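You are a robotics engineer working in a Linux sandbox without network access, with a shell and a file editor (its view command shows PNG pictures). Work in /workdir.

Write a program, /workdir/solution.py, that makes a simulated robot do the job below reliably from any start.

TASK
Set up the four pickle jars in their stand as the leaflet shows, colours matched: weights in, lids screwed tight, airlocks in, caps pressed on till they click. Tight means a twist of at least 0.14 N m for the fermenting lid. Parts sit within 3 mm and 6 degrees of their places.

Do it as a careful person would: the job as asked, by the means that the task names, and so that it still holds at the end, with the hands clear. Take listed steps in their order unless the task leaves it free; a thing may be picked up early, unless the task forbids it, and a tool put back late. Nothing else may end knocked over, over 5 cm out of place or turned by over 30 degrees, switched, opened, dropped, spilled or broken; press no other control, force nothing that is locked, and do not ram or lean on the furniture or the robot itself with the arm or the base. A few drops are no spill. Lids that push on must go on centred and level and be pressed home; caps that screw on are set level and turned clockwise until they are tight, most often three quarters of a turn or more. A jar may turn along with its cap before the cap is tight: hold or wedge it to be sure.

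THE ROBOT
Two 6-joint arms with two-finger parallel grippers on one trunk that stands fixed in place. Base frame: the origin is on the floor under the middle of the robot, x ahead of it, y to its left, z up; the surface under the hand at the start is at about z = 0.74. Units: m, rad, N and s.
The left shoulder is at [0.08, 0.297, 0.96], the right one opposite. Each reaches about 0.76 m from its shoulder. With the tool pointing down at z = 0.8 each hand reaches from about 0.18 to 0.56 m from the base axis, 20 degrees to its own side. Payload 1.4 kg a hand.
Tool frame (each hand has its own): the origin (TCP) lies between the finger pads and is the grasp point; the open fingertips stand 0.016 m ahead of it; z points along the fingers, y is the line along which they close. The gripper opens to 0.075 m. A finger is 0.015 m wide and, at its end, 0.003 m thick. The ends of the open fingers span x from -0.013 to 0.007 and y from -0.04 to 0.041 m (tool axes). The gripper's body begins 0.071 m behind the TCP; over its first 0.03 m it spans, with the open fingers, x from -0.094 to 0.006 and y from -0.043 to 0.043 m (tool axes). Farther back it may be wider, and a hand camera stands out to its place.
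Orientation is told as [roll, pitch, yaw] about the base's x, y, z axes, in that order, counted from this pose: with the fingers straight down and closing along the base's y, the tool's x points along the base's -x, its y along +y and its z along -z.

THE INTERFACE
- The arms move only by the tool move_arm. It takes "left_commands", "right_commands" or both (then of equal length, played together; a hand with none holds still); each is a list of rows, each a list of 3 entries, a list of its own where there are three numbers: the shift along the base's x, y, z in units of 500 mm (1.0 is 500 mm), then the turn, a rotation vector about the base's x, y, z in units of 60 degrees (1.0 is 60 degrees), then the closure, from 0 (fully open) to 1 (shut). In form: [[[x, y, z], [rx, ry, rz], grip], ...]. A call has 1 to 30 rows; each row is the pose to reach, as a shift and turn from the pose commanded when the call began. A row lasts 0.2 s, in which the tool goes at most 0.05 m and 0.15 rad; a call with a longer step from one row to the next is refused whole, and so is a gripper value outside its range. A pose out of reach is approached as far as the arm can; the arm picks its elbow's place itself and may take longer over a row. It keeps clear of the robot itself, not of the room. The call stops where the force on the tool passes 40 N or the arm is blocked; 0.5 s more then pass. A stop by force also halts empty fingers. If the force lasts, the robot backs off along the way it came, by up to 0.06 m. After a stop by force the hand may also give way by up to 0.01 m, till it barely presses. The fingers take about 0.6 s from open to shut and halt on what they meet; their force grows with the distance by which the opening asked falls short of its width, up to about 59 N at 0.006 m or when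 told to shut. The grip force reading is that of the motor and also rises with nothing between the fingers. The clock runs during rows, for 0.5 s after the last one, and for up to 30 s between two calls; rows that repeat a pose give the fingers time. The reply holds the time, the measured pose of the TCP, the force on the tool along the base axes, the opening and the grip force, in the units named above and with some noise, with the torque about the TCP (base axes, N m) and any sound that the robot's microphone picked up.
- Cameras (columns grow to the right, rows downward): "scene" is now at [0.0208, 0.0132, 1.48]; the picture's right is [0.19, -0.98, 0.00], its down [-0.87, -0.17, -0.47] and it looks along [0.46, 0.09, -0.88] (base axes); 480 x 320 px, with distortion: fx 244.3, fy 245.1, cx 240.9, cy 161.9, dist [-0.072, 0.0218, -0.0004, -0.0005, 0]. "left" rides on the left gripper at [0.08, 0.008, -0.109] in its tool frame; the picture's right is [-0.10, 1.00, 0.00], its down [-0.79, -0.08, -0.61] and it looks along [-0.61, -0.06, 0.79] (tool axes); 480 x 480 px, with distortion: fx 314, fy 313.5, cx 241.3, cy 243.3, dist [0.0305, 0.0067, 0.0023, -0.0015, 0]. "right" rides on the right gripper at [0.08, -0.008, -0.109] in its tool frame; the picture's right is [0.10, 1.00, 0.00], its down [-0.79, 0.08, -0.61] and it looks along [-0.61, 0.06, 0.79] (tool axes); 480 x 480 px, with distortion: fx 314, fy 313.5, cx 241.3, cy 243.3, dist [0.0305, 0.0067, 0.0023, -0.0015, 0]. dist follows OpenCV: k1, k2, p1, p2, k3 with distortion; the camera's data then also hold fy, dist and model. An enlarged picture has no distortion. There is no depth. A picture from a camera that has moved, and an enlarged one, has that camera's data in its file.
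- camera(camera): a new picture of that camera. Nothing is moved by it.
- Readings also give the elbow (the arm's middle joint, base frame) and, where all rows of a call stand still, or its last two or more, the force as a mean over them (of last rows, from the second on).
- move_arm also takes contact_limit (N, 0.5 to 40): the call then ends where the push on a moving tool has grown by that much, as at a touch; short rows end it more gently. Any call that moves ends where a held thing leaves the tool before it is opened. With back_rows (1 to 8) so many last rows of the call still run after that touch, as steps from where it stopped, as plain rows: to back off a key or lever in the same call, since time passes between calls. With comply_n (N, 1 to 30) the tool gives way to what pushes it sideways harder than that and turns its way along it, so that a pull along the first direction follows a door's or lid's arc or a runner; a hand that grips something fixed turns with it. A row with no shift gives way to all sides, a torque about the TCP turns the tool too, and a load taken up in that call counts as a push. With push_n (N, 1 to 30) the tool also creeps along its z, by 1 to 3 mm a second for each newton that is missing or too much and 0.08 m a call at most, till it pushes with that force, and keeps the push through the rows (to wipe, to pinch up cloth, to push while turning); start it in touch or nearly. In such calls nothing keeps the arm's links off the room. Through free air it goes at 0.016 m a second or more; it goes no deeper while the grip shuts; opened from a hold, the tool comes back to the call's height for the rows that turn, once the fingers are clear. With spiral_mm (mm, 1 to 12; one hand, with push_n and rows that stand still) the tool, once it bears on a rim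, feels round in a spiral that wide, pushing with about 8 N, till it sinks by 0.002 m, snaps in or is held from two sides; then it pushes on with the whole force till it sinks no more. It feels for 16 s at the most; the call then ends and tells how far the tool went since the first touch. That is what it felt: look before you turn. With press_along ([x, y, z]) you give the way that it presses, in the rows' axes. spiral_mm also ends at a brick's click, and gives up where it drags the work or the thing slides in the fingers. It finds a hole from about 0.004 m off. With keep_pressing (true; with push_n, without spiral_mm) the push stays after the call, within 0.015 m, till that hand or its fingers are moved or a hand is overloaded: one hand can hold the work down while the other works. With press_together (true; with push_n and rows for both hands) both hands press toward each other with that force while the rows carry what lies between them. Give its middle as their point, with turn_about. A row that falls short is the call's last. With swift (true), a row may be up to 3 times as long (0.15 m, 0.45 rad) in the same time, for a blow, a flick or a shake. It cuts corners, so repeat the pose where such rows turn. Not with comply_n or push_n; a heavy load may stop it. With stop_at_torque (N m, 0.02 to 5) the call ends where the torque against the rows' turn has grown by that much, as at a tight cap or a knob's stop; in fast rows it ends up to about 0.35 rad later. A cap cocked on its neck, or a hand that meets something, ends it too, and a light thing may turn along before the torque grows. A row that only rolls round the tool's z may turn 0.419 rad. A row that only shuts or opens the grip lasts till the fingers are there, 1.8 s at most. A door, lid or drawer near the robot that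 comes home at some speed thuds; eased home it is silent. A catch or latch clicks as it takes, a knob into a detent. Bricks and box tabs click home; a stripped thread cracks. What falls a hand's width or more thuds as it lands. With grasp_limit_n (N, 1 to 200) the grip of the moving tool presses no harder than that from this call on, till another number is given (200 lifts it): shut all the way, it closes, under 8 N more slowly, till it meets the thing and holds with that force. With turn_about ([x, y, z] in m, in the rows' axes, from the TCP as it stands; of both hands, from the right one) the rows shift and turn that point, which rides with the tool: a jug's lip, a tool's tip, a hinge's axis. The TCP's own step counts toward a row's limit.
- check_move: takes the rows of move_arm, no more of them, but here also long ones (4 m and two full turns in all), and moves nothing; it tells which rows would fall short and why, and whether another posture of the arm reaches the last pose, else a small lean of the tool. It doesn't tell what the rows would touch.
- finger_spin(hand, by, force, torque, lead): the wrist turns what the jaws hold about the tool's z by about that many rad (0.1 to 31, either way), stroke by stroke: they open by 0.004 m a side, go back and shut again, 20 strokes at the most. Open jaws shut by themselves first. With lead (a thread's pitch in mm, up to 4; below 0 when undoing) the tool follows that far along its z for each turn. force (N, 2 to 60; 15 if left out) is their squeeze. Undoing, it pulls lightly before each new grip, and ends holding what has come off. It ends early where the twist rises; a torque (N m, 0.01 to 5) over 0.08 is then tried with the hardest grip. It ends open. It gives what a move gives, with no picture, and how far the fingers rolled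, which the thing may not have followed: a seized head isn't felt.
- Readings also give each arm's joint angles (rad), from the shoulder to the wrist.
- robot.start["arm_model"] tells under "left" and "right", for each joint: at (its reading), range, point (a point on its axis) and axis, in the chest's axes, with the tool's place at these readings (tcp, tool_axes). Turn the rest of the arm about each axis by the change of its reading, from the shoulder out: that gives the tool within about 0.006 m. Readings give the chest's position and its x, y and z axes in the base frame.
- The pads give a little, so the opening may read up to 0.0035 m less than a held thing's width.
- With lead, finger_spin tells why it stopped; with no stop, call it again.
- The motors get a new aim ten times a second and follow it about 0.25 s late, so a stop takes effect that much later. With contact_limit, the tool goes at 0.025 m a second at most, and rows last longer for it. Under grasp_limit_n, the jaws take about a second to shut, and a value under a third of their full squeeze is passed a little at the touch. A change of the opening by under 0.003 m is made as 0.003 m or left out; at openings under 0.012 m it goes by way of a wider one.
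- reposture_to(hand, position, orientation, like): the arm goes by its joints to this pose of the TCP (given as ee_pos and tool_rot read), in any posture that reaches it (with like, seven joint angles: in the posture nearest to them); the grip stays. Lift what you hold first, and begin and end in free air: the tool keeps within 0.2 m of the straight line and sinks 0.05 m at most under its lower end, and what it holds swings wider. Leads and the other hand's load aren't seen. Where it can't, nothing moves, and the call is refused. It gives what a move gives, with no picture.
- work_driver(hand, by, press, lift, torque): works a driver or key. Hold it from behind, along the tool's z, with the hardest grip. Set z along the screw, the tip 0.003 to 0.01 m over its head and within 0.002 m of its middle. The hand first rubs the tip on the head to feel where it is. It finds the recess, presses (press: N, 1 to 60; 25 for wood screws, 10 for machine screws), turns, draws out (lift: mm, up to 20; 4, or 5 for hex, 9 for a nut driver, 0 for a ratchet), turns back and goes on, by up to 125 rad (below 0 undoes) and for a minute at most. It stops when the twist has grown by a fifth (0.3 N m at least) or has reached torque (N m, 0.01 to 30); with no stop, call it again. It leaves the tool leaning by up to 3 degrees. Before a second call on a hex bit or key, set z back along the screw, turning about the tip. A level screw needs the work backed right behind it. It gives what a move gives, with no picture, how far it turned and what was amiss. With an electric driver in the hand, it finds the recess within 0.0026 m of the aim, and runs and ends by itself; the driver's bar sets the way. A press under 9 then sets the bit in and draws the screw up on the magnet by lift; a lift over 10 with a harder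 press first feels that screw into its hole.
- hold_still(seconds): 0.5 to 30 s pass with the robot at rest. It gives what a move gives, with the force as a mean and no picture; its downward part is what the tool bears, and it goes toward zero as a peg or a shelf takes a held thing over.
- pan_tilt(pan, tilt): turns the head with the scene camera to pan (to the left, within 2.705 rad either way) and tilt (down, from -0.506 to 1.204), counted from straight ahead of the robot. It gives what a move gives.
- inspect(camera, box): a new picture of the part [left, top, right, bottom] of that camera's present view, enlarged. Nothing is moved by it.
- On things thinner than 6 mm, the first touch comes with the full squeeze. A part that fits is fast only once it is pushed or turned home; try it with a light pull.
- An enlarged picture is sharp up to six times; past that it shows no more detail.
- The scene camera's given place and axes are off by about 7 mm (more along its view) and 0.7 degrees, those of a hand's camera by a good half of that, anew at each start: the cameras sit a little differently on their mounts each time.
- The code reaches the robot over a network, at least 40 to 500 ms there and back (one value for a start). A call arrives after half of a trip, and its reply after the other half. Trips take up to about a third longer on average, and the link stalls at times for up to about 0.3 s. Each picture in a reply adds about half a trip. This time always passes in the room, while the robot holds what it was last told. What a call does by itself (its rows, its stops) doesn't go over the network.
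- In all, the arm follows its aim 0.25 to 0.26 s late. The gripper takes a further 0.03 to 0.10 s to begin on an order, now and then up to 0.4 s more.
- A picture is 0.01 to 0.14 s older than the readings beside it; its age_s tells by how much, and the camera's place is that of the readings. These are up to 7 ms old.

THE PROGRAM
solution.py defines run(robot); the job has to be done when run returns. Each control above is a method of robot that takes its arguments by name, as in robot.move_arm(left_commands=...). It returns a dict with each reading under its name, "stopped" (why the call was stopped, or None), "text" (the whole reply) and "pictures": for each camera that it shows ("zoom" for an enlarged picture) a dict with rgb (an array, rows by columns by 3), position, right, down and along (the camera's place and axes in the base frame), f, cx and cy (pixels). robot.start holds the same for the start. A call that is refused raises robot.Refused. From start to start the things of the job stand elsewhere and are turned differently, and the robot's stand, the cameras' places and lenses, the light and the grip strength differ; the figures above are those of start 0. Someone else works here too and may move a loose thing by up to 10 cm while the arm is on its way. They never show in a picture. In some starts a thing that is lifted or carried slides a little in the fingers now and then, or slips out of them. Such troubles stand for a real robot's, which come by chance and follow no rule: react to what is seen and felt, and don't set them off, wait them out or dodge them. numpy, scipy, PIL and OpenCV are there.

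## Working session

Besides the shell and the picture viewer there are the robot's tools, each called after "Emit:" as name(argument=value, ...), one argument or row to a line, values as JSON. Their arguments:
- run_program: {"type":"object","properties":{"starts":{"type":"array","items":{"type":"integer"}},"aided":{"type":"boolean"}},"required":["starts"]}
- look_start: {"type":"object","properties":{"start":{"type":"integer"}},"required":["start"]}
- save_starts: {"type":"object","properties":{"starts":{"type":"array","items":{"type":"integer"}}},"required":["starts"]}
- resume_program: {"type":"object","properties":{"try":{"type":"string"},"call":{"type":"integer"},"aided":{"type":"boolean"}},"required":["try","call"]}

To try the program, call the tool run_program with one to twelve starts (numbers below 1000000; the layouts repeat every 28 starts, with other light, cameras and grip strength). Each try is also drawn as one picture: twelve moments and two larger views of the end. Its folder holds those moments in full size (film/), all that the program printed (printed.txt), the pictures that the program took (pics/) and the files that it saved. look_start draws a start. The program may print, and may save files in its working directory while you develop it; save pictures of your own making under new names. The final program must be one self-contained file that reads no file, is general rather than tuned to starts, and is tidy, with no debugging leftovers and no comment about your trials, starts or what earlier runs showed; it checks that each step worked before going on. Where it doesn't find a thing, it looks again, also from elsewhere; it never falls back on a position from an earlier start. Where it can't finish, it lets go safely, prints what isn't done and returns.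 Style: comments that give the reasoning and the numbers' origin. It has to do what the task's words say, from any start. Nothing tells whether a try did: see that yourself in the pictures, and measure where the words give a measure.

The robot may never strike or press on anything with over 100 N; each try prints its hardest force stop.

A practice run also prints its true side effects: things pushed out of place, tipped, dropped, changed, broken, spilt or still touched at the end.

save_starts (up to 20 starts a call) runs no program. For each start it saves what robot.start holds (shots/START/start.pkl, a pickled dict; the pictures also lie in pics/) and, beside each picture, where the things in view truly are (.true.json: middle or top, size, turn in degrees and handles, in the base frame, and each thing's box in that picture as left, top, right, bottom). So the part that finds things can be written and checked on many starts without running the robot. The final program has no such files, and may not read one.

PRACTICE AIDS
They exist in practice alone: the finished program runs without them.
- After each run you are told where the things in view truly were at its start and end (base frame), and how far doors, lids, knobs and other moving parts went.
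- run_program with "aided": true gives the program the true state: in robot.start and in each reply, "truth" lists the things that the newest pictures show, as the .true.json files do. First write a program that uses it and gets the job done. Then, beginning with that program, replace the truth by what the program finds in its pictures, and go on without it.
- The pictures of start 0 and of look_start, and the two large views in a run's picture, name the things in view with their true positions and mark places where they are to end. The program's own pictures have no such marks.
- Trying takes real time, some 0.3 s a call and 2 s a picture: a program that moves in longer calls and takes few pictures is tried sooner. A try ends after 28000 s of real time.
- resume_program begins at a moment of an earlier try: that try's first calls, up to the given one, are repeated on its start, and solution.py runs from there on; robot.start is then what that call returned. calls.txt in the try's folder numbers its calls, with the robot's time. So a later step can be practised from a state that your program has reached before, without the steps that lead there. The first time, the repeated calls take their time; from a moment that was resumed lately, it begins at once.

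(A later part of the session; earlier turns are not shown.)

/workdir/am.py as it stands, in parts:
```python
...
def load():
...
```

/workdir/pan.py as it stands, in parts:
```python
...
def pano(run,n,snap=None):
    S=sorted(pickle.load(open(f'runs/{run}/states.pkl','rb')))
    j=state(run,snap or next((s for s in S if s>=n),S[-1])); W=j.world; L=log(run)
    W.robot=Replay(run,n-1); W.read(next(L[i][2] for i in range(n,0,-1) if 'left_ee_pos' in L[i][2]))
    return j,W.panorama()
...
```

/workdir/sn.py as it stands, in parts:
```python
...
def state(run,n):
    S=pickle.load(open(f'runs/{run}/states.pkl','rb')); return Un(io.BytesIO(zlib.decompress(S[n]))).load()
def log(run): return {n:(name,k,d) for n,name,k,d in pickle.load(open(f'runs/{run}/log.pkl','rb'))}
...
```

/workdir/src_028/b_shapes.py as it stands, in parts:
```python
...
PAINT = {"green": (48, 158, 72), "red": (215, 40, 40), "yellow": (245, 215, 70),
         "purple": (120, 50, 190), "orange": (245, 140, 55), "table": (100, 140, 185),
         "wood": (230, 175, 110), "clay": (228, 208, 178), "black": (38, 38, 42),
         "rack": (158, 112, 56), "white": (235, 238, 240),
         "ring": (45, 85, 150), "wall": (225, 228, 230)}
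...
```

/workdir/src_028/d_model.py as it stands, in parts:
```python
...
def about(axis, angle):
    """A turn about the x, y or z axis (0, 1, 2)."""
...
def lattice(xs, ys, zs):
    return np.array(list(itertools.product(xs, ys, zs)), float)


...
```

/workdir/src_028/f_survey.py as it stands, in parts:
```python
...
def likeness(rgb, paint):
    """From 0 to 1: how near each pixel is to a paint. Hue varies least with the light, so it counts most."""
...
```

Emit:
run_program(
  starts=[140,148,149,153,154,155,156,157,158,159,160,161],
  aided=true,
)

```text
start 140: the program ran to its end; ended at 1423 s after 903 calls; force stops 0; side effects: none; picture: runs/028_start140/film.png
truly, at the start (base frame, m): pickle stand middle [0.457, 0.097, 0.753], turned -93.0 degrees; fermenting cabbage jar middle [0.578, 0.1, 0.787], turned 97.0 degrees; pickling weight middle [0.427, 0.581, 0.751], turned -12.0 degrees; airlock middle [0.634, 0.442, 0.777], turned -34.0 degrees; fermenting radish jar middle [0.466, 0.429, 0.787], turned 147.0 degrees; pickling weight middle [0.3, 0.496, 0.751], turned -15.0 degrees; airlock middle [0.293, 0.286, 0.777], turned 55.0 degrees; fermenting carrot jar middle [0.37, -0.169, 0.787], turned -26.0 degrees; pickling weight middle [0.471, 0.352, 0.751], turned 93.0 degrees; airlock middle [0.608, 0.209, 0.777], turned -47.0 degrees; fermenting beetroot jar middle [0.622, 0.617, 0.787], turned 7.0 degrees; pickling weight middle [0.304, 0.389, 0.751], turned 87.0 degrees; airlock middle [0.484, 0.505, 0.777], turned 123.0 degrees; fermenting lid middle [0.324, 0.081, 0.753], turned -102.0 degrees; airlock cap middle [0.254, -0.192, 0.746], turned -57.0 degrees; fermenting lid middle [0.589, -0.058, 0.753], turned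 152.0 degrees
truly, at the end (base frame, m): pickle stand middle [0.457, 0.097, 0.753], turned -93.0 degrees; fermenting cabbage jar middle [0.47, 0.232, 0.798], turned 76.0 degrees; pickling weight middle [0.456, -0.039, 0.832], turned -142.0 degrees; airlock middle [0.46, 0.053, 0.884], turned -78.0 degrees; fermenting radish jar middle [0.465, 0.142, 0.798], turned 23.0 degrees; pickling weight middle [0.464, 0.143, 0.832], turned -161.0 degrees; airlock middle [0.47, 0.232, 0.884], turned 50.0 degrees; fermenting carrot jar middle [0.46, 0.052, 0.798], turned -41.0 degrees; pickling weight middle [0.469, 0.233, 0.832], turned 45.0 degrees; airlock middle [0.455, -0.037, 0.884], turned -48.0 degrees; fermenting beetroot jar middle [0.455, -0.038, 0.798], turned -145.0 degrees; pickling weight middle [0.458, 0.053, 0.832], turned -28.0 degrees; airlock middle [0.465, 0.142, 0.884], turned 76.0 degrees; fermenting lid middle [0.47, 0.232, 0.846], turned 167.0 degrees; airlock cap middle [0.47, 0.232, 0.919], turned 15.0 degrees; fermenting lid middle [0.465, 0.142, 0.846], turned 14.0 degrees
All four jars are set up.

start 148: the program ran to its end; ended at 1717 s after 958 calls; force stops 0; side effects: none; picture: runs/028_start148/film.png
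truly, at the start (base frame, m): pickle stand middle [0.519, 0.04, 0.753], turned -90.0 degrees; fermenting cabbage jar middle [0.362, 0.023, 0.787], turned -178.0 degrees; pickling weight middle [0.331, 0.498, 0.751], turned -177.0 degrees; fermenting radish jar middle [0.424, 0.355, 0.787], turned 6.0 degrees; pickling weight middle [0.762, 0.344, 0.751], turned 134.0 degrees; airlock middle [0.643, 0.21, 0.777], turned -100.0 degrees; fermenting carrot jar middle [0.628, 0.003, 0.787], turned -122.0 degrees; pickling weight middle [0.433, 0.469, 0.751], turned 173.0 degrees; airlock middle [0.392, 0.264, 0.777], turned 87.0 degrees; fermenting beetroot jar middle [0.341, 0.369, 0.787], turned -9.0 degrees; pickling weight middle [0.306, 0.287, 0.751], turned -57.0 degrees; airlock middle [0.556, 0.363, 0.777], turned -89.0 degrees; fermenting lid middle [0.653, 0.113, 0.753], turned 29.0 degrees; airlock cap middle [0.406, -0.34, 0.746], turned 63.0 degrees; fermenting lid middle [0.321, -0.112, 0.753], turned -116.0 degrees; airlock cap middle [0.566, -0.333, 0.746], turned 178.0 degrees
truly, at the end (base frame, m): pickle stand middle [0.519, 0.04, 0.753], turned -90.0 degrees; fermenting cabbage jar middle [0.526, 0.176, 0.798], turned 125.0 degrees; pickling weight middle [0.525, 0.177, 0.832], turned 48.0 degrees; airlock middle [0.525, -0.004, 0.884], turned 42.0 degrees; fermenting radish jar middle [0.526, 0.086, 0.798], turned -117.0 degrees; pickling weight middle [0.524, -0.095, 0.832], turned 32.0 degrees; airlock middle [0.524, -0.095, 0.884], turned -117.0 degrees; fermenting carrot jar middle [0.525, -0.004, 0.798], turned -136.0 degrees; pickling weight middle [0.525, 0.086, 0.832], turned 66.0 degrees; airlock middle [0.526, 0.176, 0.884], turned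 79.0 degrees; fermenting beetroot jar middle [0.524, -0.096, 0.798], turned -98.0 degrees; pickling weight middle [0.524, -0.005, 0.832], turned -106.0 degrees; airlock middle [0.526, 0.086, 0.884], turned -122.0 degrees; fermenting lid middle [0.526, 0.176, 0.846], turned -113.0 degrees; airlock cap middle [0.524, -0.095, 0.919], turned 90.0 degrees; fermenting lid middle [0.526, 0.086, 0.846], turned 128.0 degrees
the airlock is not where it was; looking again
All four jars are set up.

start 149: the program ran to its end; ended at 1650 s after 972 calls; force stops 0; side effects: none; picture: runs/028_start149/film.png
truly, at the start (base frame, m): pickle stand middle [0.542, -0.094, 0.753], turned 89.0 degrees; fermenting cabbage jar middle [0.561, -0.398, 0.787], turned 147.0 degrees; pickling weight middle [0.419, 0.422, 0.751], turned -83.0 degrees; airlock middle [0.719, 0.19, 0.777], turned 156.0 degrees; fermenting radish jar middle [0.256, -0.031, 0.787], turned -107.0 degrees; pickling weight middle [0.338, 0.255, 0.751], turned -90.0 degrees; airlock middle [0.426, 0.226, 0.777], turned 114.0 degrees; pickling weight middle [0.258, 0.125, 0.751], turned -111.0 degrees; airlock middle [0.661, 0.343, 0.777], turned 37.0 degrees; fermenting beetroot jar middle [0.259, 0.236, 0.787], turned 175.0 degrees; pickling weight middle [0.353, 0.344, 0.751], turned -100.0 degrees; airlock middle [0.314, 0.043, 0.777], turned -7.0 degrees; fermenting lid middle [0.415, -0.032, 0.753], turned -145.0 degrees; airlock cap middle [0.35, -0.139, 0.746], turned -137.0 degrees; fermenting lid middle [0.384, -0.527, 0.753], turned -57.0 degrees; airlock cap middle [0.354, -0.421, 0.746], turned -30.0 degrees
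truly, at the end (base frame, m): pickle stand middle [0.542, -0.094, 0.753], turned 89.0 degrees; fermenting cabbage jar middle [0.534, -0.229, 0.798], turned 136.0 degrees; pickling weight middle [0.536, -0.14, 0.832], turned 86.0 degrees; airlock middle [0.535, -0.139, 0.884], turned 124.0 degrees; fermenting radish jar middle [0.535, -0.139, 0.798], turned 103.0 degrees; pickling weight middle [0.541, 0.042, 0.832], turned -121.0 degrees; airlock middle [0.541, 0.042, 0.884], turned 114.0 degrees; fermenting carrot jar middle [0.538, -0.048, 0.798], turned 150.0 degrees; airlock middle [0.538, -0.048, 0.884], turned -3.0 degrees; fermenting beetroot jar middle [0.54, 0.042, 0.798], turned 82.0 degrees; pickling weight middle [0.539, -0.05, 0.832], turned 113.0 degrees; airlock middle [0.534, -0.229, 0.884], turned -51.0 degrees; fermenting lid middle [0.534, -0.229, 0.846], turned 84.0 degrees; airlock cap middle [0.538, -0.048, 0.919], turned -139.0 degrees; fermenting lid middle [0.535, -0.139, 0.846], turned 149.0 degrees; airlock cap middle [0.535, -0.139, 0.919], turned 8.0 degrees
the weight has not stayed in its place; looking again
All four jars are set up.

start 153: the program ran to its end; ended at 1996 s after 1007 calls; force stops 0; side effects: none; picture: runs/028_start153/film.png
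truly, at the start (base frame, m): pickle stand middle [0.474, -0.081, 0.753], turned -91.0 degrees; fermenting cabbage jar middle [0.495, -0.34, 0.787], turned 82.0 degrees; pickling weight middle [0.644, 0.193, 0.751], turned 10.0 degrees; airlock middle [0.514, 0.373, 0.777], turned -92.0 degrees; fermenting radish jar middle [0.301, 0.471, 0.787], turned -161.0 degrees; pickling weight middle [0.597, 0.105, 0.751], turned 63.0 degrees; airlock middle [0.659, 0.325, 0.777], turned -163.0 degrees; fermenting carrot jar middle [0.329, -0.387, 0.787], turned -151.0 degrees; pickling weight middle [0.448, 0.425, 0.751], turned -34.0 degrees; airlock middle [0.323, 0.004, 0.777], turned 6.0 degrees; fermenting beetroot jar middle [0.455, 0.214, 0.787], turned 142.0 degrees; pickling weight middle [0.454, 0.303, 0.751], turned 161.0 degrees; airlock middle [0.581, 0.456, 0.777], turned 102.0 degrees; fermenting lid middle [0.605, -0.014, 0.753], turned 42.0 degrees; airlock cap middle [0.367, -0.183, 0.746], turned -5.0 degrees; fermenting lid middle [0.281, -0.256, 0.753], turned 108.0 degrees
truly, at the end (base frame, m): pickle stand middle [0.473, -0.081, 0.753], turned -91.0 degrees; fermenting cabbage jar middle [0.482, 0.054, 0.798], turned 60.0 degrees; pickling weight middle [0.475, -0.217, 0.832], turned -138.0 degrees; airlock middle [0.481, 0.054, 0.884], turned -130.0 degrees; fermenting radish jar middle [0.479, -0.036, 0.798], turned 73.0 degrees; pickling weight middle [0.477, -0.126, 0.832], turned 5.0 degrees; airlock middle [0.477, -0.127, 0.884], turned 150.0 degrees; fermenting carrot jar middle [0.477, -0.127, 0.798], turned -143.0 degrees; pickling weight middle [0.48, 0.054, 0.832], turned -147.0 degrees; airlock middle [0.476, -0.217, 0.884],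 turned -31.0 degrees; fermenting beetroot jar middle [0.477, -0.217, 0.798], turned 8.0 degrees; pickling weight middle [0.479, -0.037, 0.832], turned 83.0 degrees; airlock middle [0.478, -0.037, 0.884], turned 47.0 degrees; fermenting lid middle [0.482, 0.054, 0.846], turned -152.0 degrees; airlock cap middle [0.477, -0.127, 0.919], turned 9.0 degrees; fermenting lid middle [0.479, -0.036, 0.846], turned -29.0 degrees
the airlock is not where it was; looking again
the right arm finds no free way; looking again
All four jars are set up.

start 154: the program ran to its end; ended at 1501 s after 996 calls; force stops 0; side effects: none; picture: runs/028_start154/film.png
truly, at the start (base frame, m): pickle stand middle [0.519, -0.06, 0.753], turned -90.0 degrees; fermenting cabbage jar middle [0.352, -0.465, 0.787], turned -170.0 degrees; pickling weight middle [0.465, 0.177, 0.751], turned -9.0 degrees; airlock middle [0.783, 0.304, 0.777], turned 4.0 degrees; fermenting radish jar middle [0.534, 0.344, 0.787], turned 175.0 degrees; pickling weight middle [0.657, 0.081, 0.751], turned 75.0 degrees; airlock middle [0.674, 0.226, 0.777], turned 128.0 degrees; fermenting carrot jar middle [0.654, -0.344, 0.787], turned -90.0 degrees; pickling weight middle [0.423, 0.358, 0.751], turned 163.0 degrees; airlock middle [0.425, 0.287, 0.777], turned -126.0 degrees; fermenting beetroot jar middle [0.415, 0.449, 0.787], turned 135.0 degrees; pickling weight middle [0.349, 0.167, 0.751], turned -23.0 degrees; airlock middle [0.531, 0.179, 0.777], turned -91.0 degrees; fermenting lid middle [0.402, -0.257, 0.753], turned 81.0 degrees; airlock cap middle [0.651, -0.128, 0.746], turned -123.0 degrees; fermenting lid middle [0.351, -0.092, 0.753], turned -16.0 degrees
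truly, at the end (base frame, m): pickle stand middle [0.52, -0.06, 0.753], turned -90.0 degrees; fermenting cabbage jar middle [0.526, 0.075, 0.798], turned -122.0 degrees; pickling weight middle [0.524, -0.013, 0.832], turned 147.0 degrees; airlock middle [0.525, -0.195, 0.884], turned -58.0 degrees; fermenting radish jar middle [0.525, -0.015, 0.798], turned -54.0 degrees; airlock middle [0.525, -0.105, 0.884], turned 92.0 degrees; fermenting carrot jar middle [0.525, -0.104, 0.798], turned -102.0 degrees; pickling weight middle [0.523, -0.104, 0.832], turned 54.0 degrees; airlock middle [0.525, 0.076, 0.884], turned -151.0 degrees; fermenting beetroot jar middle [0.525, -0.195, 0.798], turned 90.0 degrees; pickling weight middle [0.525, 0.076, 0.832], turned -64.0 degrees; airlock middle [0.525, -0.015, 0.884], turned -113.0 degrees; fermenting lid middle [0.526, 0.075, 0.846], turned 0.0 degrees; airlock cap middle [0.525, 0.076, 0.919], turned -37.0 degrees; fermenting lid middle [0.525, -0.015, 0.846], turned 75.0 degrees; airlock cap middle [0.525, -0.195, 0.919], turned -21.0 degrees
All four jars are set up.

start 155: the program ran to its end; ended at 1362 s after 902 calls; force stops 0; side effects: none; picture: runs/028_start155/film.png
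truly, at the start (base frame, m): pickle stand middle [0.47, 0.005, 0.753], turned -88.0 degrees; fermenting cabbage jar middle [0.444, -0.453, 0.787], turned 51.0 degrees; pickling weight middle [0.283, 0.284, 0.751], turned 131.0 degrees; airlock middle [0.501, 0.408, 0.777], turned 110.0 degrees; fermenting radish jar middle [0.736, 0.46, 0.787], turned -102.0 degrees; pickling weight middle [0.703, 0.2, 0.751], turned 42.0 degrees; fermenting carrot jar middle [0.399, -0.238, 0.787], turned 27.0 degrees; pickling weight middle [0.277, 0.077, 0.751], turned -69.0 degrees; airlock middle [0.448, 0.379, 0.777], turned -77.0 degrees; fermenting beetroot jar middle [0.287, -0.024, 0.787], turned 63.0 degrees; pickling weight middle [0.342, 0.405, 0.751], turned -58.0 degrees; airlock middle [0.367, 0.268, 0.777], turned 102.0 degrees; fermenting lid middle [0.588, 0.085, 0.753], turned -14.0 degrees; airlock cap middle [0.274, -0.147, 0.746], turned 19.0 degrees; fermenting lid middle [0.369, -0.34, 0.753], turned -155.0 degrees; airlock cap middle [0.495, -0.332, 0.746], turned 146.0 degrees
truly, at the end (base frame, m): pickle stand middle [0.469, 0.005, 0.753], turned -89.0 degrees; fermenting cabbage jar middle [0.472, 0.14, 0.798], turned 78.0 degrees; pickling weight middle [0.471, 0.05, 0.832], turned -14.0 degrees; airlock middle [0.473, 0.051, 0.884], turned 64.0 degrees; fermenting radish jar middle [0.473, 0.05, 0.798], turned 173.0 degrees; pickling weight middle [0.477, -0.04, 0.832], turned 10.0 degrees; airlock middle [0.477, -0.13, 0.884], turned 148.0 degrees; fermenting carrot jar middle [0.476, -0.041, 0.798], turned 31.0 degrees; pickling weight middle [0.478, -0.13, 0.832], turned -138.0 degrees; airlock middle [0.476, -0.041, 0.884], turned -127.0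 degrees; fermenting beetroot jar middle [0.478, -0.13, 0.798], turned 3.0 degrees; pickling weight middle [0.471, 0.14, 0.832], turned -141.0 degrees; airlock middle [0.472, 0.14, 0.884], turned 87.0 degrees; fermenting lid middle [0.472, 0.14, 0.846], turned -129.0 degrees; airlock cap middle [0.472, 0.14, 0.919], turned 61.0 degrees; fermenting lid middle [0.473, 0.05, 0.846], turned 90.0 degrees
the airlock is not where it was; looking again
All four jars are set up.

start 156: the program ran to its end; ended at 1702 s after 929 calls; force stops 0; side effects: none; picture: runs/028_start156/film.png
truly, at the start (base frame, m): pickle stand middle [0.47, -0.01, 0.753], turned -90.0 degrees; fermenting cabbage jar middle [0.294, -0.521, 0.787], turned 127.0 degrees; pickling weight middle [0.282, 0.414, 0.751], turned 46.0 degrees; airlock middle [0.581, 0.483, 0.777], turned 0.0 degrees; fermenting radish jar middle [0.585, 0.155, 0.787], turned -149.0 degrees; pickling weight middle [0.302, -0.025, 0.751], turned 61.0 degrees; airlock middle [0.356, 0.427, 0.777], turned -105.0 degrees; fermenting carrot jar middle [0.301, -0.317, 0.787], turned 127.0 degrees; pickling weight middle [0.308, 0.345, 0.751], turned -88.0 degrees; airlock middle [0.321, 0.165, 0.777], turned -58.0 degrees; fermenting beetroot jar middle [0.492, 0.418, 0.787], turned 164.0 degrees; pickling weight middle [0.478, 0.297, 0.751], turned 133.0 degrees; fermenting lid middle [0.599, -0.004, 0.753], turned 93.0 degrees; airlock cap middle [0.58, -0.126, 0.746], turned 172.0 degrees; fermenting lid middle [0.327, -0.132, 0.753], turned -168.0 degrees; airlock cap middle [0.451, -0.289, 0.746], turned -104.0 degrees
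truly, at the end (base frame, m): pickle stand middle [0.469, -0.01, 0.753], turned -90.0 degrees; fermenting cabbage jar middle [0.294, -0.521, 0.787], turned 127.0 degrees; pickling weight middle [0.282, 0.414, 0.751], turned 46.0 degrees; airlock middle [0.581, 0.483, 0.777], turned 0.0 degrees; fermenting radish jar middle [0.474, 0.036, 0.798], turned 180.0 degrees; pickling weight middle [0.475, 0.036, 0.832], turned 68.0 degrees; airlock middle [0.356, 0.427, 0.777], turned -105.0 degrees; fermenting carrot jar middle [0.475, -0.054, 0.798], turned 140.0 degrees; pickling weight middle [0.474, -0.144, 0.832], turned 171.0 degrees; airlock middle [0.475, 0.036, 0.884], turned -63.0 degrees; fermenting beetroot jar middle [0.474, -0.145, 0.798], turned 103.0 degrees; pickling weight middle [0.473, -0.053, 0.832], turned 94.0 degrees; airlock middle [0.717, 0.334, 0.777], turned 0.0 degrees; fermenting lid middle [0.599, -0.004, 0.753], turned 93.0 degrees; airlock cap middle [0.58, -0.126, 0.746], turned 172.0 degrees; fermenting lid middle [0.474, 0.036, 0.846], turned 98.0 degrees
no jar is found that can be brought to its place; looking again
no jar is found that can be brought to its place; looking again
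no jar is found that can be brought to its place; looking again
no jar is found that can be brought to its place; looking again
no jar is found that can be brought to its place; looking again
the right arm finds no free way; looking again
the right arm finds no free way; looking again
the right arm finds no free way; looking again
the right arm finds no free way; looking again
the right arm finds no free way; looking again
the right arm finds no free way; looking again
the right arm finds no free way; looking again
the right arm finds no free way; looking again
the right arm finds no free way; looking again
the right arm finds no free way; looking again
the right arm finds no free way; looking again
no jar is found that can be brought to its place; looking again
no jar is found that can be brought to its place; looking again
no jar is found that can be brought to its place; looking again
no jar is found that can be brought to its place; looking again
no jar is found that can be brought to its place; looking again
the right arm finds no free way; looking again
the right arm finds no free way; looking again
the right arm finds no free way; looking again
the right arm finds no free way; looking again
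the right arm finds no free way; looking again
the right arm finds no free way; looking again
the right arm finds no free way; looking again
the right arm finds no free way; looking again
the right arm finds no free way; looking again
the right arm finds no free way; looking again
Not done: green jar, green weight, green lid, yellow lid, purple lid, green airlock, yellow airlock, purple airlock, green cap, red cap, yellow cap, purple cap

start 157: the program ran to its end; ended at 1484 s after 958 calls; force stops 0; side effects: none; picture: runs/028_start157/film.png
truly, at the start (base frame, m): pickle stand middle [0.547, -0.019, 0.753], turned -107.0 degrees; fermenting cabbage jar middle [0.55, -0.481, 0.787], turned -60.0 degrees; pickling weight middle [0.398, 0.227, 0.751], turned 47.0 degrees; airlock middle [0.492, 0.255, 0.777], turned 69.0 degrees; fermenting radish jar middle [0.694, 0.406, 0.787], turned -136.0 degrees; pickling weight middle [0.464, 0.351, 0.751], turned 180.0 degrees; airlock middle [0.523, 0.325, 0.777], turned -142.0 degrees; fermenting carrot jar middle [0.4, -0.352, 0.787], turned 175.0 degrees; pickling weight middle [0.281, 0.209, 0.751], turned 158.0 degrees; airlock middle [0.466, 0.5, 0.777], turned 53.0 degrees; fermenting beetroot jar middle [0.291, 0.305, 0.787], turned 55.0 degrees; pickling weight middle [0.381, 0.136, 0.751], turned 4.0 degrees; airlock middle [0.752, 0.291, 0.777], turned 12.0 degrees; fermenting lid middle [0.321, 0.031, 0.753], turned -5.0 degrees; airlock cap middle [0.512, -0.354, 0.746], turned 22.0 degrees; fermenting lid middle [0.648, -0.276, 0.753], turned 115.0 degrees
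truly, at the end (base frame, m): pickle stand middle [0.547, -0.019, 0.753], turned -107.0 degrees; fermenting cabbage jar middle [0.593, 0.108, 0.798], turned -48.0 degrees; pickling weight middle [0.592, 0.109, 0.832], turned 10.0 degrees; airlock middle [0.566, 0.022, 0.884], turned 47.0 degrees; fermenting radish jar middle [0.566, 0.023, 0.798], turned 140.0 degrees; pickling weight middle [0.565, 0.023, 0.832], turned 83.0 degrees; airlock middle [0.539, -0.063, 0.884], turned 176.0 degrees; fermenting carrot jar middle [0.539, -0.063, 0.798], turned 170.0 degrees; pickling weight middle [0.538, -0.064, 0.832], turned 77.0 degrees; airlock middle [0.593, 0.108, 0.884], turned 6.0 degrees; fermenting beetroot jar middle [0.511, -0.15, 0.798], turned -29.0 degrees; pickling weight middle [0.51, -0.15, 0.832], turned -81.0 degrees; airlock middle [0.511, -0.15, 0.884], turned 13.0 degrees; fermenting lid middle [0.593, 0.108, 0.846], turned -116.0 degrees; airlock cap middle [0.566, 0.022, 0.919], turned 59.0 degrees; fermenting lid middle [0.566, 0.023, 0.846], turned -5.0 degrees
All four jars are set up.

start 158: the program ran to its end; ended at 1700 s after 977 calls; force stops 0; side effects: none; picture: runs/028_start158/film.png
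truly, at the start (base frame, m): pickle stand middle [0.395, -0.045, 0.753], turned -86.0 degrees; fermenting cabbage jar middle [0.253, -0.374, 0.787], turned -171.0 degrees; pickling weight middle [0.377, 0.345, 0.751], turned 104.0 degrees; airlock middle [0.458, 0.394, 0.777], turned -26.0 degrees; fermenting radish jar middle [0.604, 0.281, 0.787], turned 16.0 degrees; pickling weight middle [0.247, 0.349, 0.751], turned -161.0 degrees; airlock middle [0.522, 0.083, 0.777], turned 115.0 degrees; fermenting carrot jar middle [0.497, -0.423, 0.787], turned 131.0 degrees; pickling weight middle [0.259, 0.424, 0.751], turned -25.0 degrees; airlock middle [0.558, -0.031, 0.777], turned -129.0 degrees; fermenting beetroot jar middle [0.346, 0.208, 0.787], turned 170.0 degrees; pickling weight middle [0.256, 0.206, 0.751], turned 137.0 degrees; fermenting lid middle [0.208, -0.175, 0.753], turned -5.0 degrees; airlock cap middle [0.526, -0.18, 0.746], turned 69.0 degrees; fermenting lid middle [0.262, -0.285, 0.753], turned -81.0 degrees; airlock cap middle [0.446, -0.287, 0.746], turned 171.0 degrees
truly, at the end (base frame, m): pickle stand middle [0.395, -0.045, 0.753], turned -86.0 degrees; fermenting cabbage jar middle [0.392, 0.091, 0.798], turned -131.0 degrees; pickling weight middle [0.391, 0.091, 0.832], turned 32.0 degrees; airlock middle [0.391, 0.091, 0.884], turned -70.0 degrees; fermenting radish jar middle [0.397, 0.001, 0.798], turned -71.0 degrees; airlock middle [0.402, -0.089, 0.884], turned 107.0 degrees; fermenting carrot jar middle [0.403, -0.089, 0.798], turned 128.0 degrees; airlock middle [0.396, 0.001, 0.884], turned -63.0 degrees; fermenting beetroot jar middle [0.408, -0.179, 0.798], turned 126.0 degrees; airlock middle [0.408, -0.179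, 0.884], turned 177.0 degrees; fermenting lid middle [0.392, 0.091, 0.846], turned -101.0 degrees; airlock cap middle [0.391, 0.091, 0.919], turned 73.0 degrees; fermenting lid middle [0.397, 0.001, 0.846], turned -176.0 degrees; airlock cap middle [0.396, 0.001, 0.919], turned -166.0 degrees; fermenting lid middle [0.403, -0.089, 0.846], turned -69.0 degrees; airlock cap middle [0.402, -0.089, 0.919], turned 174.0 degrees
All four jars are set up.

start 159: the program ran to its end; ended at 1633 s after 1100 calls; force stops 0; side effects: none; picture: runs/028_start159/film.png
truly, at the start (base frame, m): pickle stand middle [0.46, -0.015, 0.753], turned -91.0 degrees; fermenting cabbage jar middle [0.574, -0.203, 0.787], turned 120.0 degrees; pickling weight middle [0.289, 0.185, 0.751], turned 99.0 degrees; airlock middle [0.676, 0.326, 0.777], turned 86.0 degrees; fermenting radish jar middle [0.491, 0.377, 0.787], turned -59.0 degrees; pickling weight middle [0.286, 0.282, 0.751], turned -88.0 degrees; airlock middle [0.66, 0.455, 0.777], turned -180.0 degrees; fermenting carrot jar middle [0.235, -0.21, 0.787], turned -107.0 degrees; airlock middle [0.641, 0.064, 0.777], turned -10.0 degrees; fermenting beetroot jar middle [0.415, 0.277, 0.787], turned -58.0 degrees; pickling weight middle [0.335, 0.099, 0.751], turned -175.0 degrees; airlock middle [0.266, 0.125, 0.777], turned -171.0 degrees; fermenting lid middle [0.305, 0.02, 0.753], turned -6.0 degrees; airlock cap middle [0.641, -0.074, 0.746], turned 147.0 degrees; fermenting lid middle [0.342, -0.185, 0.753], turned -95.0 degrees; airlock cap middle [0.36, -0.315, 0.746], turned -16.0 degrees
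truly, at the end (base frame, m): pickle stand middle [0.459, -0.015, 0.753], turned -91.0 degrees; fermenting cabbage jar middle [0.467, 0.12, 0.798], turned 121.0 degrees; pickling weight middle [0.46, -0.151, 0.832], turned -7.0 degrees; airlock middle [0.463, -0.061, 0.884], turned 66.0 degrees; fermenting radish jar middle [0.465, 0.03, 0.798], turned -131.0 degrees; pickling weight middle [0.463, 0.031, 0.832], turned -104.0 degrees; airlock middle [0.464, 0.03, 0.884], turned -1.0 degrees; fermenting carrot jar middle [0.463, -0.061, 0.798], turned -80.0 degrees; airlock middle [0.461, -0.151, 0.884], turned -20.0 degrees; fermenting beetroot jar middle [0.461, -0.151, 0.798], turned 177.0 degrees; pickling weight middle [0.465, 0.122, 0.832], turned 163.0 degrees; airlock middle [0.467, 0.121, 0.884], turned -154.0 degrees; fermenting lid middle [0.467, 0.12, 0.846], turned -135.0 degrees; airlock cap middle [0.467, 0.121, 0.919], turned -145.0 degrees; fermenting lid middle [0.465, 0.03, 0.846], turned 172.0 degrees; airlock cap middle [0.461, -0.151, 0.919], turned 10.0 degrees
the airlock is not where it should be; looking again
the cap does not go in; looking again
All four jars are set up.

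start 160: the program ran to its end; ended at 1717 s after 1141 calls; force stops 0; side effects: none; picture: runs/028_start160/film.png
truly, at the start (base frame, m): pickle stand middle [0.569, -0.01, 0.753], turned -90.0 degrees; fermenting cabbage jar middle [0.693, -0.243, 0.787], turned 137.0 degrees; pickling weight middle [0.442, 0.043, 0.751], turned 143.0 degrees; airlock middle [0.42, 0.39, 0.777], turned -148.0 degrees; fermenting radish jar middle [0.494, 0.433, 0.787], turned -26.0 degrees; pickling weight middle [0.411, 0.478, 0.751], turned 127.0 degrees; airlock middle [0.567, 0.302, 0.777], turned 171.0 degrees; fermenting carrot jar middle [0.584, -0.393, 0.787], turned 159.0 degrees; airlock middle [0.719, 0.207, 0.777], turned 3.0 degrees; fermenting beetroot jar middle [0.441, 0.309, 0.787], turned -73.0 degrees; pickling weight middle [0.383, 0.168, 0.751], turned 76.0 degrees; airlock middle [0.538, 0.234, 0.777], turned -95.0 degrees; fermenting lid middle [0.688, -0.05, 0.753], turned -40.0 degrees; airlock cap middle [0.46, -0.191, 0.746], turned 70.0 degrees; fermenting lid middle [0.502, -0.288, 0.753], turned -169.0 degrees; airlock cap middle [0.425, -0.422, 0.746], turned 144.0 degrees
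truly, at the end (base frame, m): pickle stand middle [0.571, -0.01, 0.753], turned -90.0 degrees; fermenting cabbage jar middle [0.576, 0.126, 0.798], turned 77.0 degrees; pickling weight middle [0.576, -0.144, 0.832], turned 57.0 degrees; airlock middle [0.576, 0.125, 0.884], turned 179.0 degrees; fermenting radish jar middle [0.577, 0.036, 0.798], turned -127.0 degrees; pickling weight middle [0.576, 0.035, 0.832], turned 32.0 degrees; airlock middle [0.577, -0.054, 0.884], turned 138.0 degrees; fermenting carrot jar middle [0.577, -0.054, 0.798], turned -173.0 degrees; airlock middle [0.578, -0.144, 0.884], turned -14.0 degrees; fermenting beetroot jar middle [0.578, -0.144, 0.798], turned -161.0 degrees; pickling weight middle [0.577, 0.128, 0.832], turned 13.0 degrees; airlock middle [0.577, 0.036, 0.884], turned -113.0 degrees; fermenting lid middle [0.576, 0.126, 0.846], turned -169.0 degrees; airlock cap middle [0.577, -0.054, 0.919], turned 79.0 degrees; fermenting lid middle [0.577, 0.036, 0.846], turned 89.0 degrees; airlock cap middle [0.578, -0.144, 0.919], turned 177.0 degrees
the left arm was stopped: stopped in row 12 (left hand): the arm was blocked; the commanded pose is now the measured one; looking again
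All four jars are set up.

start 161: the program ran to its end; ended at 1535 s after 982 calls; force stops 0; side effects: none; picture: runs/028_start161/film.png
truly, at the start (base frame, m): pickle stand middle [0.478, -0.015, 0.753], turned -89.0 degrees; fermenting cabbage jar middle [0.339, -0.256, 0.787], turned -102.0 degrees; pickling weight middle [0.282, 0.386, 0.751], turned -6.0 degrees; airlock middle [0.486, 0.377, 0.777], turned -64.0 degrees; fermenting radish jar middle [0.596, 0.073, 0.787], turned 22.0 degrees; pickling weight middle [0.261, 0.161, 0.751], turned 127.0 degrees; fermenting carrot jar middle [0.461, -0.498, 0.787], turned -93.0 degrees; pickling weight middle [0.368, 0.444, 0.751], turned -120.0 degrees; airlock middle [0.265, 0.06, 0.777], turned 154.0 degrees; fermenting beetroot jar middle [0.484, 0.252, 0.787], turned -179.0 degrees; pickling weight middle [0.348, 0.312, 0.751], turned 50.0 degrees; airlock middle [0.639, 0.334, 0.755], turned 96.0 degrees; fermenting lid middle [0.599, -0.041, 0.753], turned -85.0 degrees; airlock cap middle [0.432, -0.27, 0.746], turned 61.0 degrees; fermenting lid middle [0.307, -0.103, 0.753], turned -4.0 degrees; airlock cap middle [0.512, -0.383, 0.746], turned 4.0 degrees
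truly, at the end (base frame, m): pickle stand middle [0.477, -0.015, 0.753], turned -89.0 degrees; fermenting cabbage jar middle [0.48, 0.121, 0.798], turned -117.0 degrees; airlock middle [0.479, 0.121, 0.884], turned -97.0 degrees; fermenting radish jar middle [0.481, 0.03, 0.798], turned -28.0 degrees; pickling weight middle [0.484, -0.15, 0.832], turned 52.0 degrees; airlock middle [0.481, 0.03, 0.884], turned -53.0 degrees; fermenting carrot jar middle [0.484, -0.06, 0.798], turned -117.0 degrees; airlock middle [0.485, -0.15, 0.884], turned 114.0 degrees; fermenting beetroot jar middle [0.485, -0.149, 0.798], turned 100.0 degrees; pickling weight middle [0.478, 0.122, 0.832], turned -40.0 degrees; airlock middle [0.484, -0.061, 0.884], turned 122.0 degrees; fermenting lid middle [0.48, 0.121, 0.846], turned 141.0 degrees; airlock cap middle [0.479, 0.121, 0.919], turned 47.0 degrees; fermenting lid middle [0.481, 0.03, 0.846], turned -110.0 degrees; airlock cap middle [0.484, -0.061, 0.919], turned 43.0 degrees; fermenting lid middle [0.484, -0.06, 0.846], turned 89.0 degrees
the right arm was stopped: stopped in row 9 (right hand): the held thing left the tool; the commanded pose is now the measured one; looking again
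the cap is not where it should be; looking again
All four jars are set up.
```

```bash
cd /workdir; python3 ev.py 028 -v | cut -c1-220
```

```text
028_start140 904 calls; carries 20 downs 20 w [1.4, 1.4, 2.2, 1.4] lids 490/22/0.36 515/24/0.35 510/24/0.29 530/25/0.31 caps ['14', '14', '14', '18'] | All four jars are set up.
028_start148 959 calls; carries 21 downs 20 w [1.4, 1.0, 1.4, 1.0] lids 520/22/0.25 490/22/0.27 530/23/0.33 550/25/0.34 caps ['14', '18', '18', '18'] | All four jars are set up.
     airlock is not where it was 569 
028_start149 973 calls; carries 20 downs 21 w [1.0, 1.0, 2.2, 1.4] lids 630/28/0.37 490/22/0.25 490/22/0.31 580/24/0.32 caps ['10', '22', '18', '18'] | All four jars are set up.
     weight has not stayed in its place 274 
028_start153 1008 calls; carries 24 downs 20 w [2.0, 1.0, 1.0, 2.0] lids 590/28/0.45 510/24/0.32 490/22/0.33 530/24/0.25 caps ['18', '14', '18', '14'] | All four jars are set up.
     airlock is not where it was 126 
     right arm finds no free way 948 
028_start154 997 calls; carries 23 downs 20 w [1.4, 2.2, 2.0, 1.4] lids 490/22/0.29 535/25/0.34 650/25/0.35 500/22/0.27 caps ['18', '18', '18', '14'] | All four jars are set up.
028_start155 903 calls; carries 20 downs 20 w [1.0, 0.0, 2.0, 1.4] lids 490/22/0.25 530/25/0.29 495/22/0.26 510/24/0.31 caps ['18', '14', '14', '14'] | All four jars are set up.
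     airlock is not where it was 519 
028_start156 930 calls; carries 23 downs 10 w [1.0, 2.2, 1.0] lids 470/20/0.29 caps [] | Not done: green jar, green weight, green lid, yellow lid, pu
     missing ['green jar', 'purple lid', 'cap'] 23,130,130,149 x63
     no jar is found that can be brought to its place 109,130,149,168 x10
     right arm finds no free way 206,311,402,421 x21
028_start157 959 calls; carries 20 downs 20 w [1.0, 1.4, 1.4, 1.0] lids 510/24/0.25 500/22/0.32 505/22/0.33 520/22/0.46 caps ['18', '14', '14', '14'] | All four jars are set up.
028_start158 978 calls; carries 24 downs 20 w [1.0, 2.2, 1.4, 2.2] lids 490/22/0.27 490/22/0.27 490/22/0.32 510/24/0.28 caps ['14', '10', '14', '14'] | All four jars are set up.
028_start159 1101 calls; carries 23 downs 30 w [2.8, 1.0, 2.2, 1.4] lids 530/25/0.39 510/24/0.32 490/22/0.3 490/22/0.28 caps ['14', '18', '14', '14'] | All four jars are set up.
     airlock is not where it should be 640 
     LOST [('airlock', ([0.6634, 0.4585, 0.74 ]), False)] 649 
     cap does not go in 1045 
028_start160 1142 calls; carries 24 downs 23 w [2.2, 2.0, 1.4, 1.0] lids 525/22/0.36 435/22/0.36 520/22/0.34 525/22/0.38 caps ['14', '14', '14', '22'] | All four jars are set up.
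     left arm was : arm was blocked 466 
028_start161 983 calls; carries 23 downs 20 w [2.2, 1.4, 1.4, 1.4] lids 485/22/0.28 490/22/0.25 550/26/0.37 530/25/0.3 caps ['18', '18', '14', '14'] | All four jars are set up.
     right arm was : held thing left tool 720 
     cap is not where it should be 814 
     LOST [('cap', ([ 0.4534, -0.2842, 0.74 ]), False)] 822 
```

View /workdir/runs/028_start156/film.png

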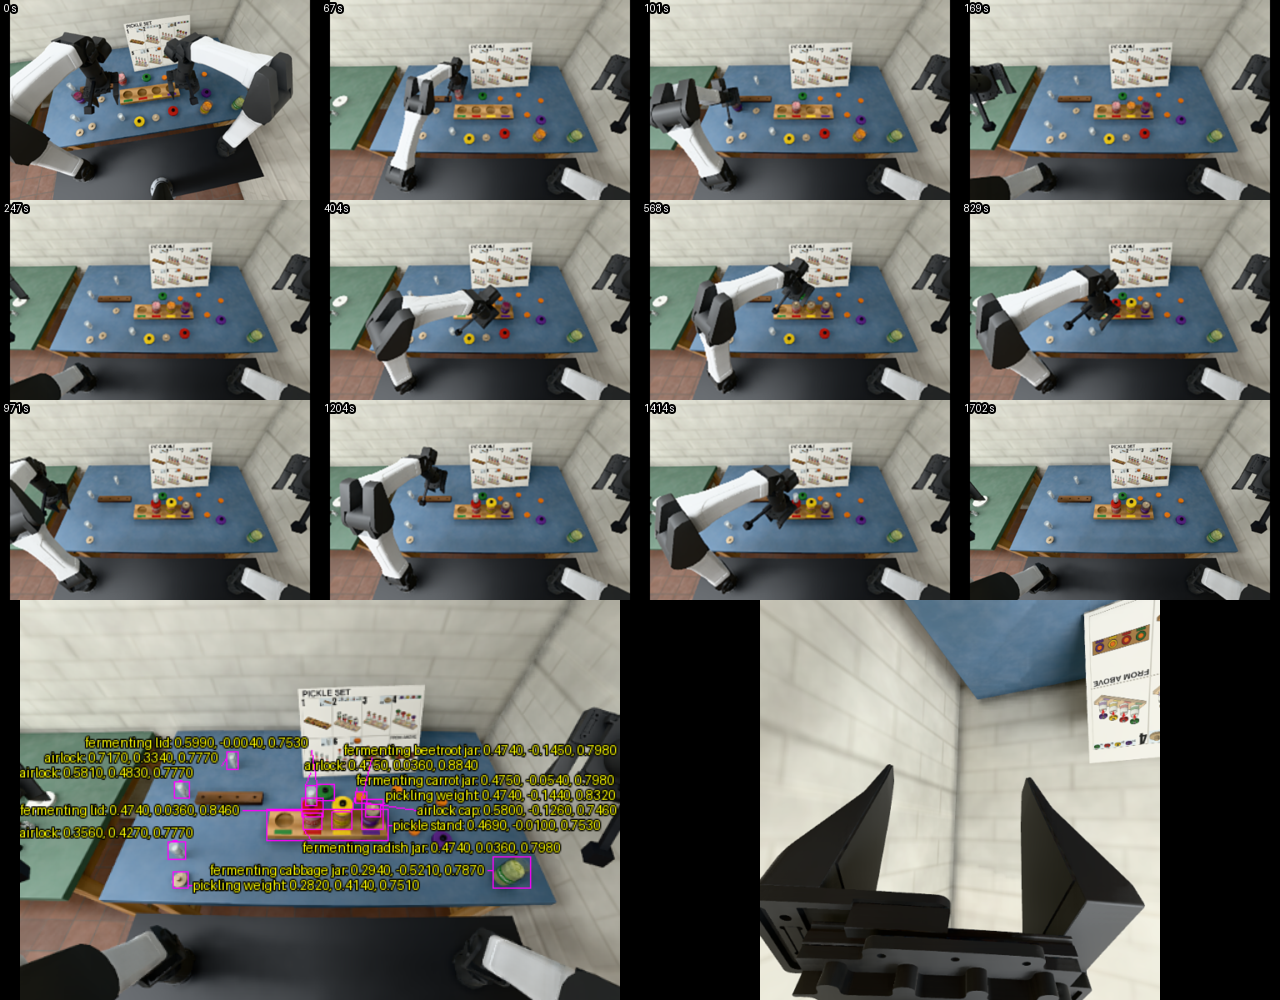

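```bash
cd /workdir && cat pan.py; cat > /tmp/a.py <<'E'
from sn import *
import glob
for r in sorted(glob.glob('runs/02[68]_*')):
    S=pickle.load(open(r+'/states.pkl','rb')); j=state(r[5:],min(S)); t=j.world.table
    c=t.middle+(lattice((-1,1),(-1,1),[0])[:,:2]*t.half)@about(2,t.heading)[:2,:2].T
    print(r[5:],np.sort(t.half*2).round(2),'x',np.sort(c[:,0]).round(2),'y',np.sort(c[:,1]).round(2),j.world.head.gain.round(2))
E
python3 - < /tmp/a.py; sed -n '/^def likeness/,/^def /p;/^def largest_patch/,/^def /p' src/*.py; grep -n "^PAINT" -A6 src/*.py
```

```text
"""pan.py RUN N : rebuild the panorama whose first tile is call N, draw known things from the next snapshot"""
from sn import *
def pano(run,n,snap=None):
    S=sorted(pickle.load(open(f'runs/{run}/states.pkl','rb')))
    j=state(run,snap or next((s for s in S if s>=n),S[-1])); W=j.world; L=log(run)
    W.robot=Replay(run,n-1); W.read(next(L[i][2] for i in range(n,0,-1) if 'left_ee_pos' in L[i][2]))
    return j,W.panorama()
def draw(W,pic):
    im=pic.rgb.copy()
    for t in W.known()[1:]:
        cv2.polylines(im,[cv2.convexHull(pic.project(t.pose(envelope(t.kind,0.004))).astype(np.int32))],True,(255,0,255),1)
    return im
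if __name__=='__main__':
    j,p=pano(sys.argv[1],int(sys.argv[2])); im=draw(j.world,p)
    if len(sys.argv)>3:
        l,t,r,b=map(int,sys.argv[3:7]); im=im[t:b,l:r]
    cv2.imwrite('/tmp/pan.png',im[...,::-1])
026_start113 [0.72 1.3 ] x [0.26 0.27 0.98 0.99] y [-0.67 -0.66  0.63  0.64] [1.58 1.58 1.69]
026_start114 [0.72 1.29] x [0.22 0.22 0.94 0.94] y [-0.69 -0.69  0.6   0.6 ] [1.83 1.82 1.89]
026_start115 [0.71 1.28] x [0.18 0.18 0.89 0.9 ] y [-0.72 -0.71  0.56  0.57] [1.66 1.68 1.77]
026_start116 [0.72 1.29] x [0.26 0.26 0.97 0.98] y [-0.62 -0.61  0.67  0.68] [1.8  1.69 1.78]
026_start117 [0.74 1.32] x [0.2  0.21 0.94 0.95] y [-0.57 -0.56  0.76  0.76] [1.85 1.81 1.8 ]
026_start118 [0.72 1.28] x [0.23 0.23 0.95 0.95] y [-0.75 -0.75  0.53  0.53] [1.36 1.4  1.51]
026_start119 [0.73 1.31] x [0.14 0.17 0.88 0.9 ] y [-0.61 -0.59  0.71  0.72] [1.9  1.84 1.9 ]
026_start122 [0.73 1.3 ] x [0.22 0.22 0.95 0.95] y [-0.66 -0.66  0.64  0.65] [2.08 2.04 2.11]
026_start123 [0.7  1.28] x [0.24 0.25 0.94 0.94] y [-0.64 -0.64  0.63  0.64] [1.6  1.62 1.71]
026_start124 [0.74 1.33] x [0.27 0.27 1.   1.01] y [-0.63 -0.63  0.7   0.7 ] [1.43 1.45 1.54]
026_start135 [0.7 1.3] x [0.26 0.26 0.96 0.96] y [-0.66 -0.66  0.64  0.64] [1.65 1.66 1.77]
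026_start139 [0.73 1.3 ] x [0.26 0.27 0.98 1.  ] y [-0.75 -0.74  0.55  0.55] [1.84 1.8  1.85]
028_start140 [0.73 1.3 ] x [0.22 0.23 0.95 0.96] y [-0.58 -0.57  0.72  0.73] [1.73 1.64 1.67]
028_start148 [0.73 1.31] x [0.26 0.27 0.99 1.  ] y [-0.61 -0.61  0.7   0.7 ] [1.21 1.22 1.29]
028_start149 [0.74 1.32] x [0.22 0.24 0.96 0.98] y [-0.77 -0.76  0.55  0.56] [1.68 1.65 1.66]
028_start153 [0.73 1.29] x [0.22 0.24 0.95 0.97] y [-0.73 -0.72  0.57  0.57] [1.54 1.51 1.56]
028_start154 [0.7  1.28] x [0.23 0.25 0.93 0.95] y [-0.71 -0.7   0.57  0.58] [1.86 1.72 1.71]
028_start155 [0.72 1.29] x [0.22 0.22 0.93 0.94] y [-0.65 -0.65  0.64  0.64] [1.11 1.13 1.16]
028_start156 [0.72 0.98] x [0.23 0.23 0.95 0.95] y [-0.35 -0.35  0.63  0.63] [1.89 1.91 1.98]
028_start157 [0.74 1.33] x [0.21 0.22 0.94 0.95] y [-0.69 -0.68  0.64  0.65] [1.44 1.47 1.56]
028_start158 [0.72 1.31] x [0.17 0.17 0.89 0.89] y [-0.73 -0.73  0.58  0.58] [1.88 1.85 1.88]
028_start159 [0.72 1.3 ] x [0.21 0.21 0.92 0.93] y [-0.65 -0.65  0.64  0.64] [1.63 1.64 1.69]
028_start160 [0.73 1.31] x [0.32 0.33 1.05 1.06] y [-0.65 -0.65  0.65  0.66] [1.29 1.33 1.42]
028_start161 [0.74 1.32] x [0.23 0.24 0.98 0.98] y [-0.69 -0.69  0.63  0.63] [1.67 1.64 1.7 ]
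def likeness(rgb, paint):
    """From 0 to 1: how near each pixel is to a paint. Hue varies least with the light, so it counts most."""
    hue, strength, value = cv2.split(cv2.cvtColor(rgb.astype(np.float32) + 4, cv2.COLOR_RGB2HSV))
    own_hue, own_strength, own_value = cv2.cvtColor(np.float32([[paint]]) + 4, cv2.COLOR_RGB2HSV)[0, 0]
    off = (np.square(((hue - own_hue + 180) % 360 - 180) / 20 * min(1.0, own_strength / 0.45))
           + np.square((strength - own_strength) / (0.13 + 0.22 * own_strength)) + np.square(np.log(value / own_value) / 0.4))
    return np.exp(-0.5 * off)


def disc(radius):
def largest_patch(mask):
    count, labels, stats, _ = cv2.connectedComponentsWithStats(mask.astype(np.uint8))
    return labels == (1 + np.argmax(stats[1:, cv2.CC_STAT_AREA]) if count > 1 else -1)


def pixels_of(mask):
src/b_shapes.py:8:PAINT = {"green": (48, 158, 72), "red": (215, 40, 40), "yellow": (245, 215, 70),
src/b_shapes.py-9-         "purple": (120, 50, 190), "orange": (245, 140, 55), "table": (100, 140, 185),
src/b_shapes.py-10-         "wood": (230, 175, 110), "clay": (228, 208, 178), "black": (38, 38, 42),
src/b_shapes.py-11-         "rack": (158, 112, 56), "white": (235, 238, 240),
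src/b_shapes.py-12-         "ring": (45, 85, 150), "wall": (225, 228, 230)}
src/b_shapes.py-13-PICKLE = {"green": (190, 212, 150), "red": (225, 170, 178), "yellow": (228, 155, 85),
src/b_shapes.py-14-          "purple": (130, 58, 105)}
```

```bash
cd /workdir && head -12 runs/028_start156/calls.txt | tr '\n' ';'; cat > /tmp/a.py <<'E'
from pan import *
L=log('028_start156'); n=next(i for i in L if L[i][0]=='inspect')
j,p=pano('028_start156',n)
like=likeness(p.rgb,PAINT['table'])
im=np.vstack([p.rgb,np.dstack([(like>0.55)*255,like*255,p.hidden*255]).astype(np.uint8)])
cv2.imwrite('/tmp/m.png',cv2.resize(im,None,fx=0.6,fy=0.6,interpolation=cv2.INTER_AREA)[...,::-1])
for x in range(200,1600,150): print(x,p.rgb[480:500,x:x+20].mean((0,1)).round(),like[490,x].round(2))
E
python3 - < /tmp/a.py
```

```text
1 4.4 s move_arm;2 8.7 s move_arm;3 9.9 s pan_tilt;4 10.0 s camera;5 10.1 s inspect;6 10.3 s inspect;7 10.5 s inspect;8 10.6 s inspect;9 10.9 s inspect;10 11.1 s inspect;11 23.0 s move_arm;12 23.1 s inspect;200 [ 92. 121. 106.] 0.01
350 [115. 149. 174.] 0.83
500 [122. 143. 161.] 0.86
650 [150. 167. 176.] 0.61
800 [116. 147. 162.] 0.64
950 [ 95. 131. 156.] 0.86
1100 [126. 107.  76.] 0.0
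1250 [161. 167. 112.] 0.0
1400 [91. 90. 87.] 0.0
1550 [0. 0. 0.] 0.0
```

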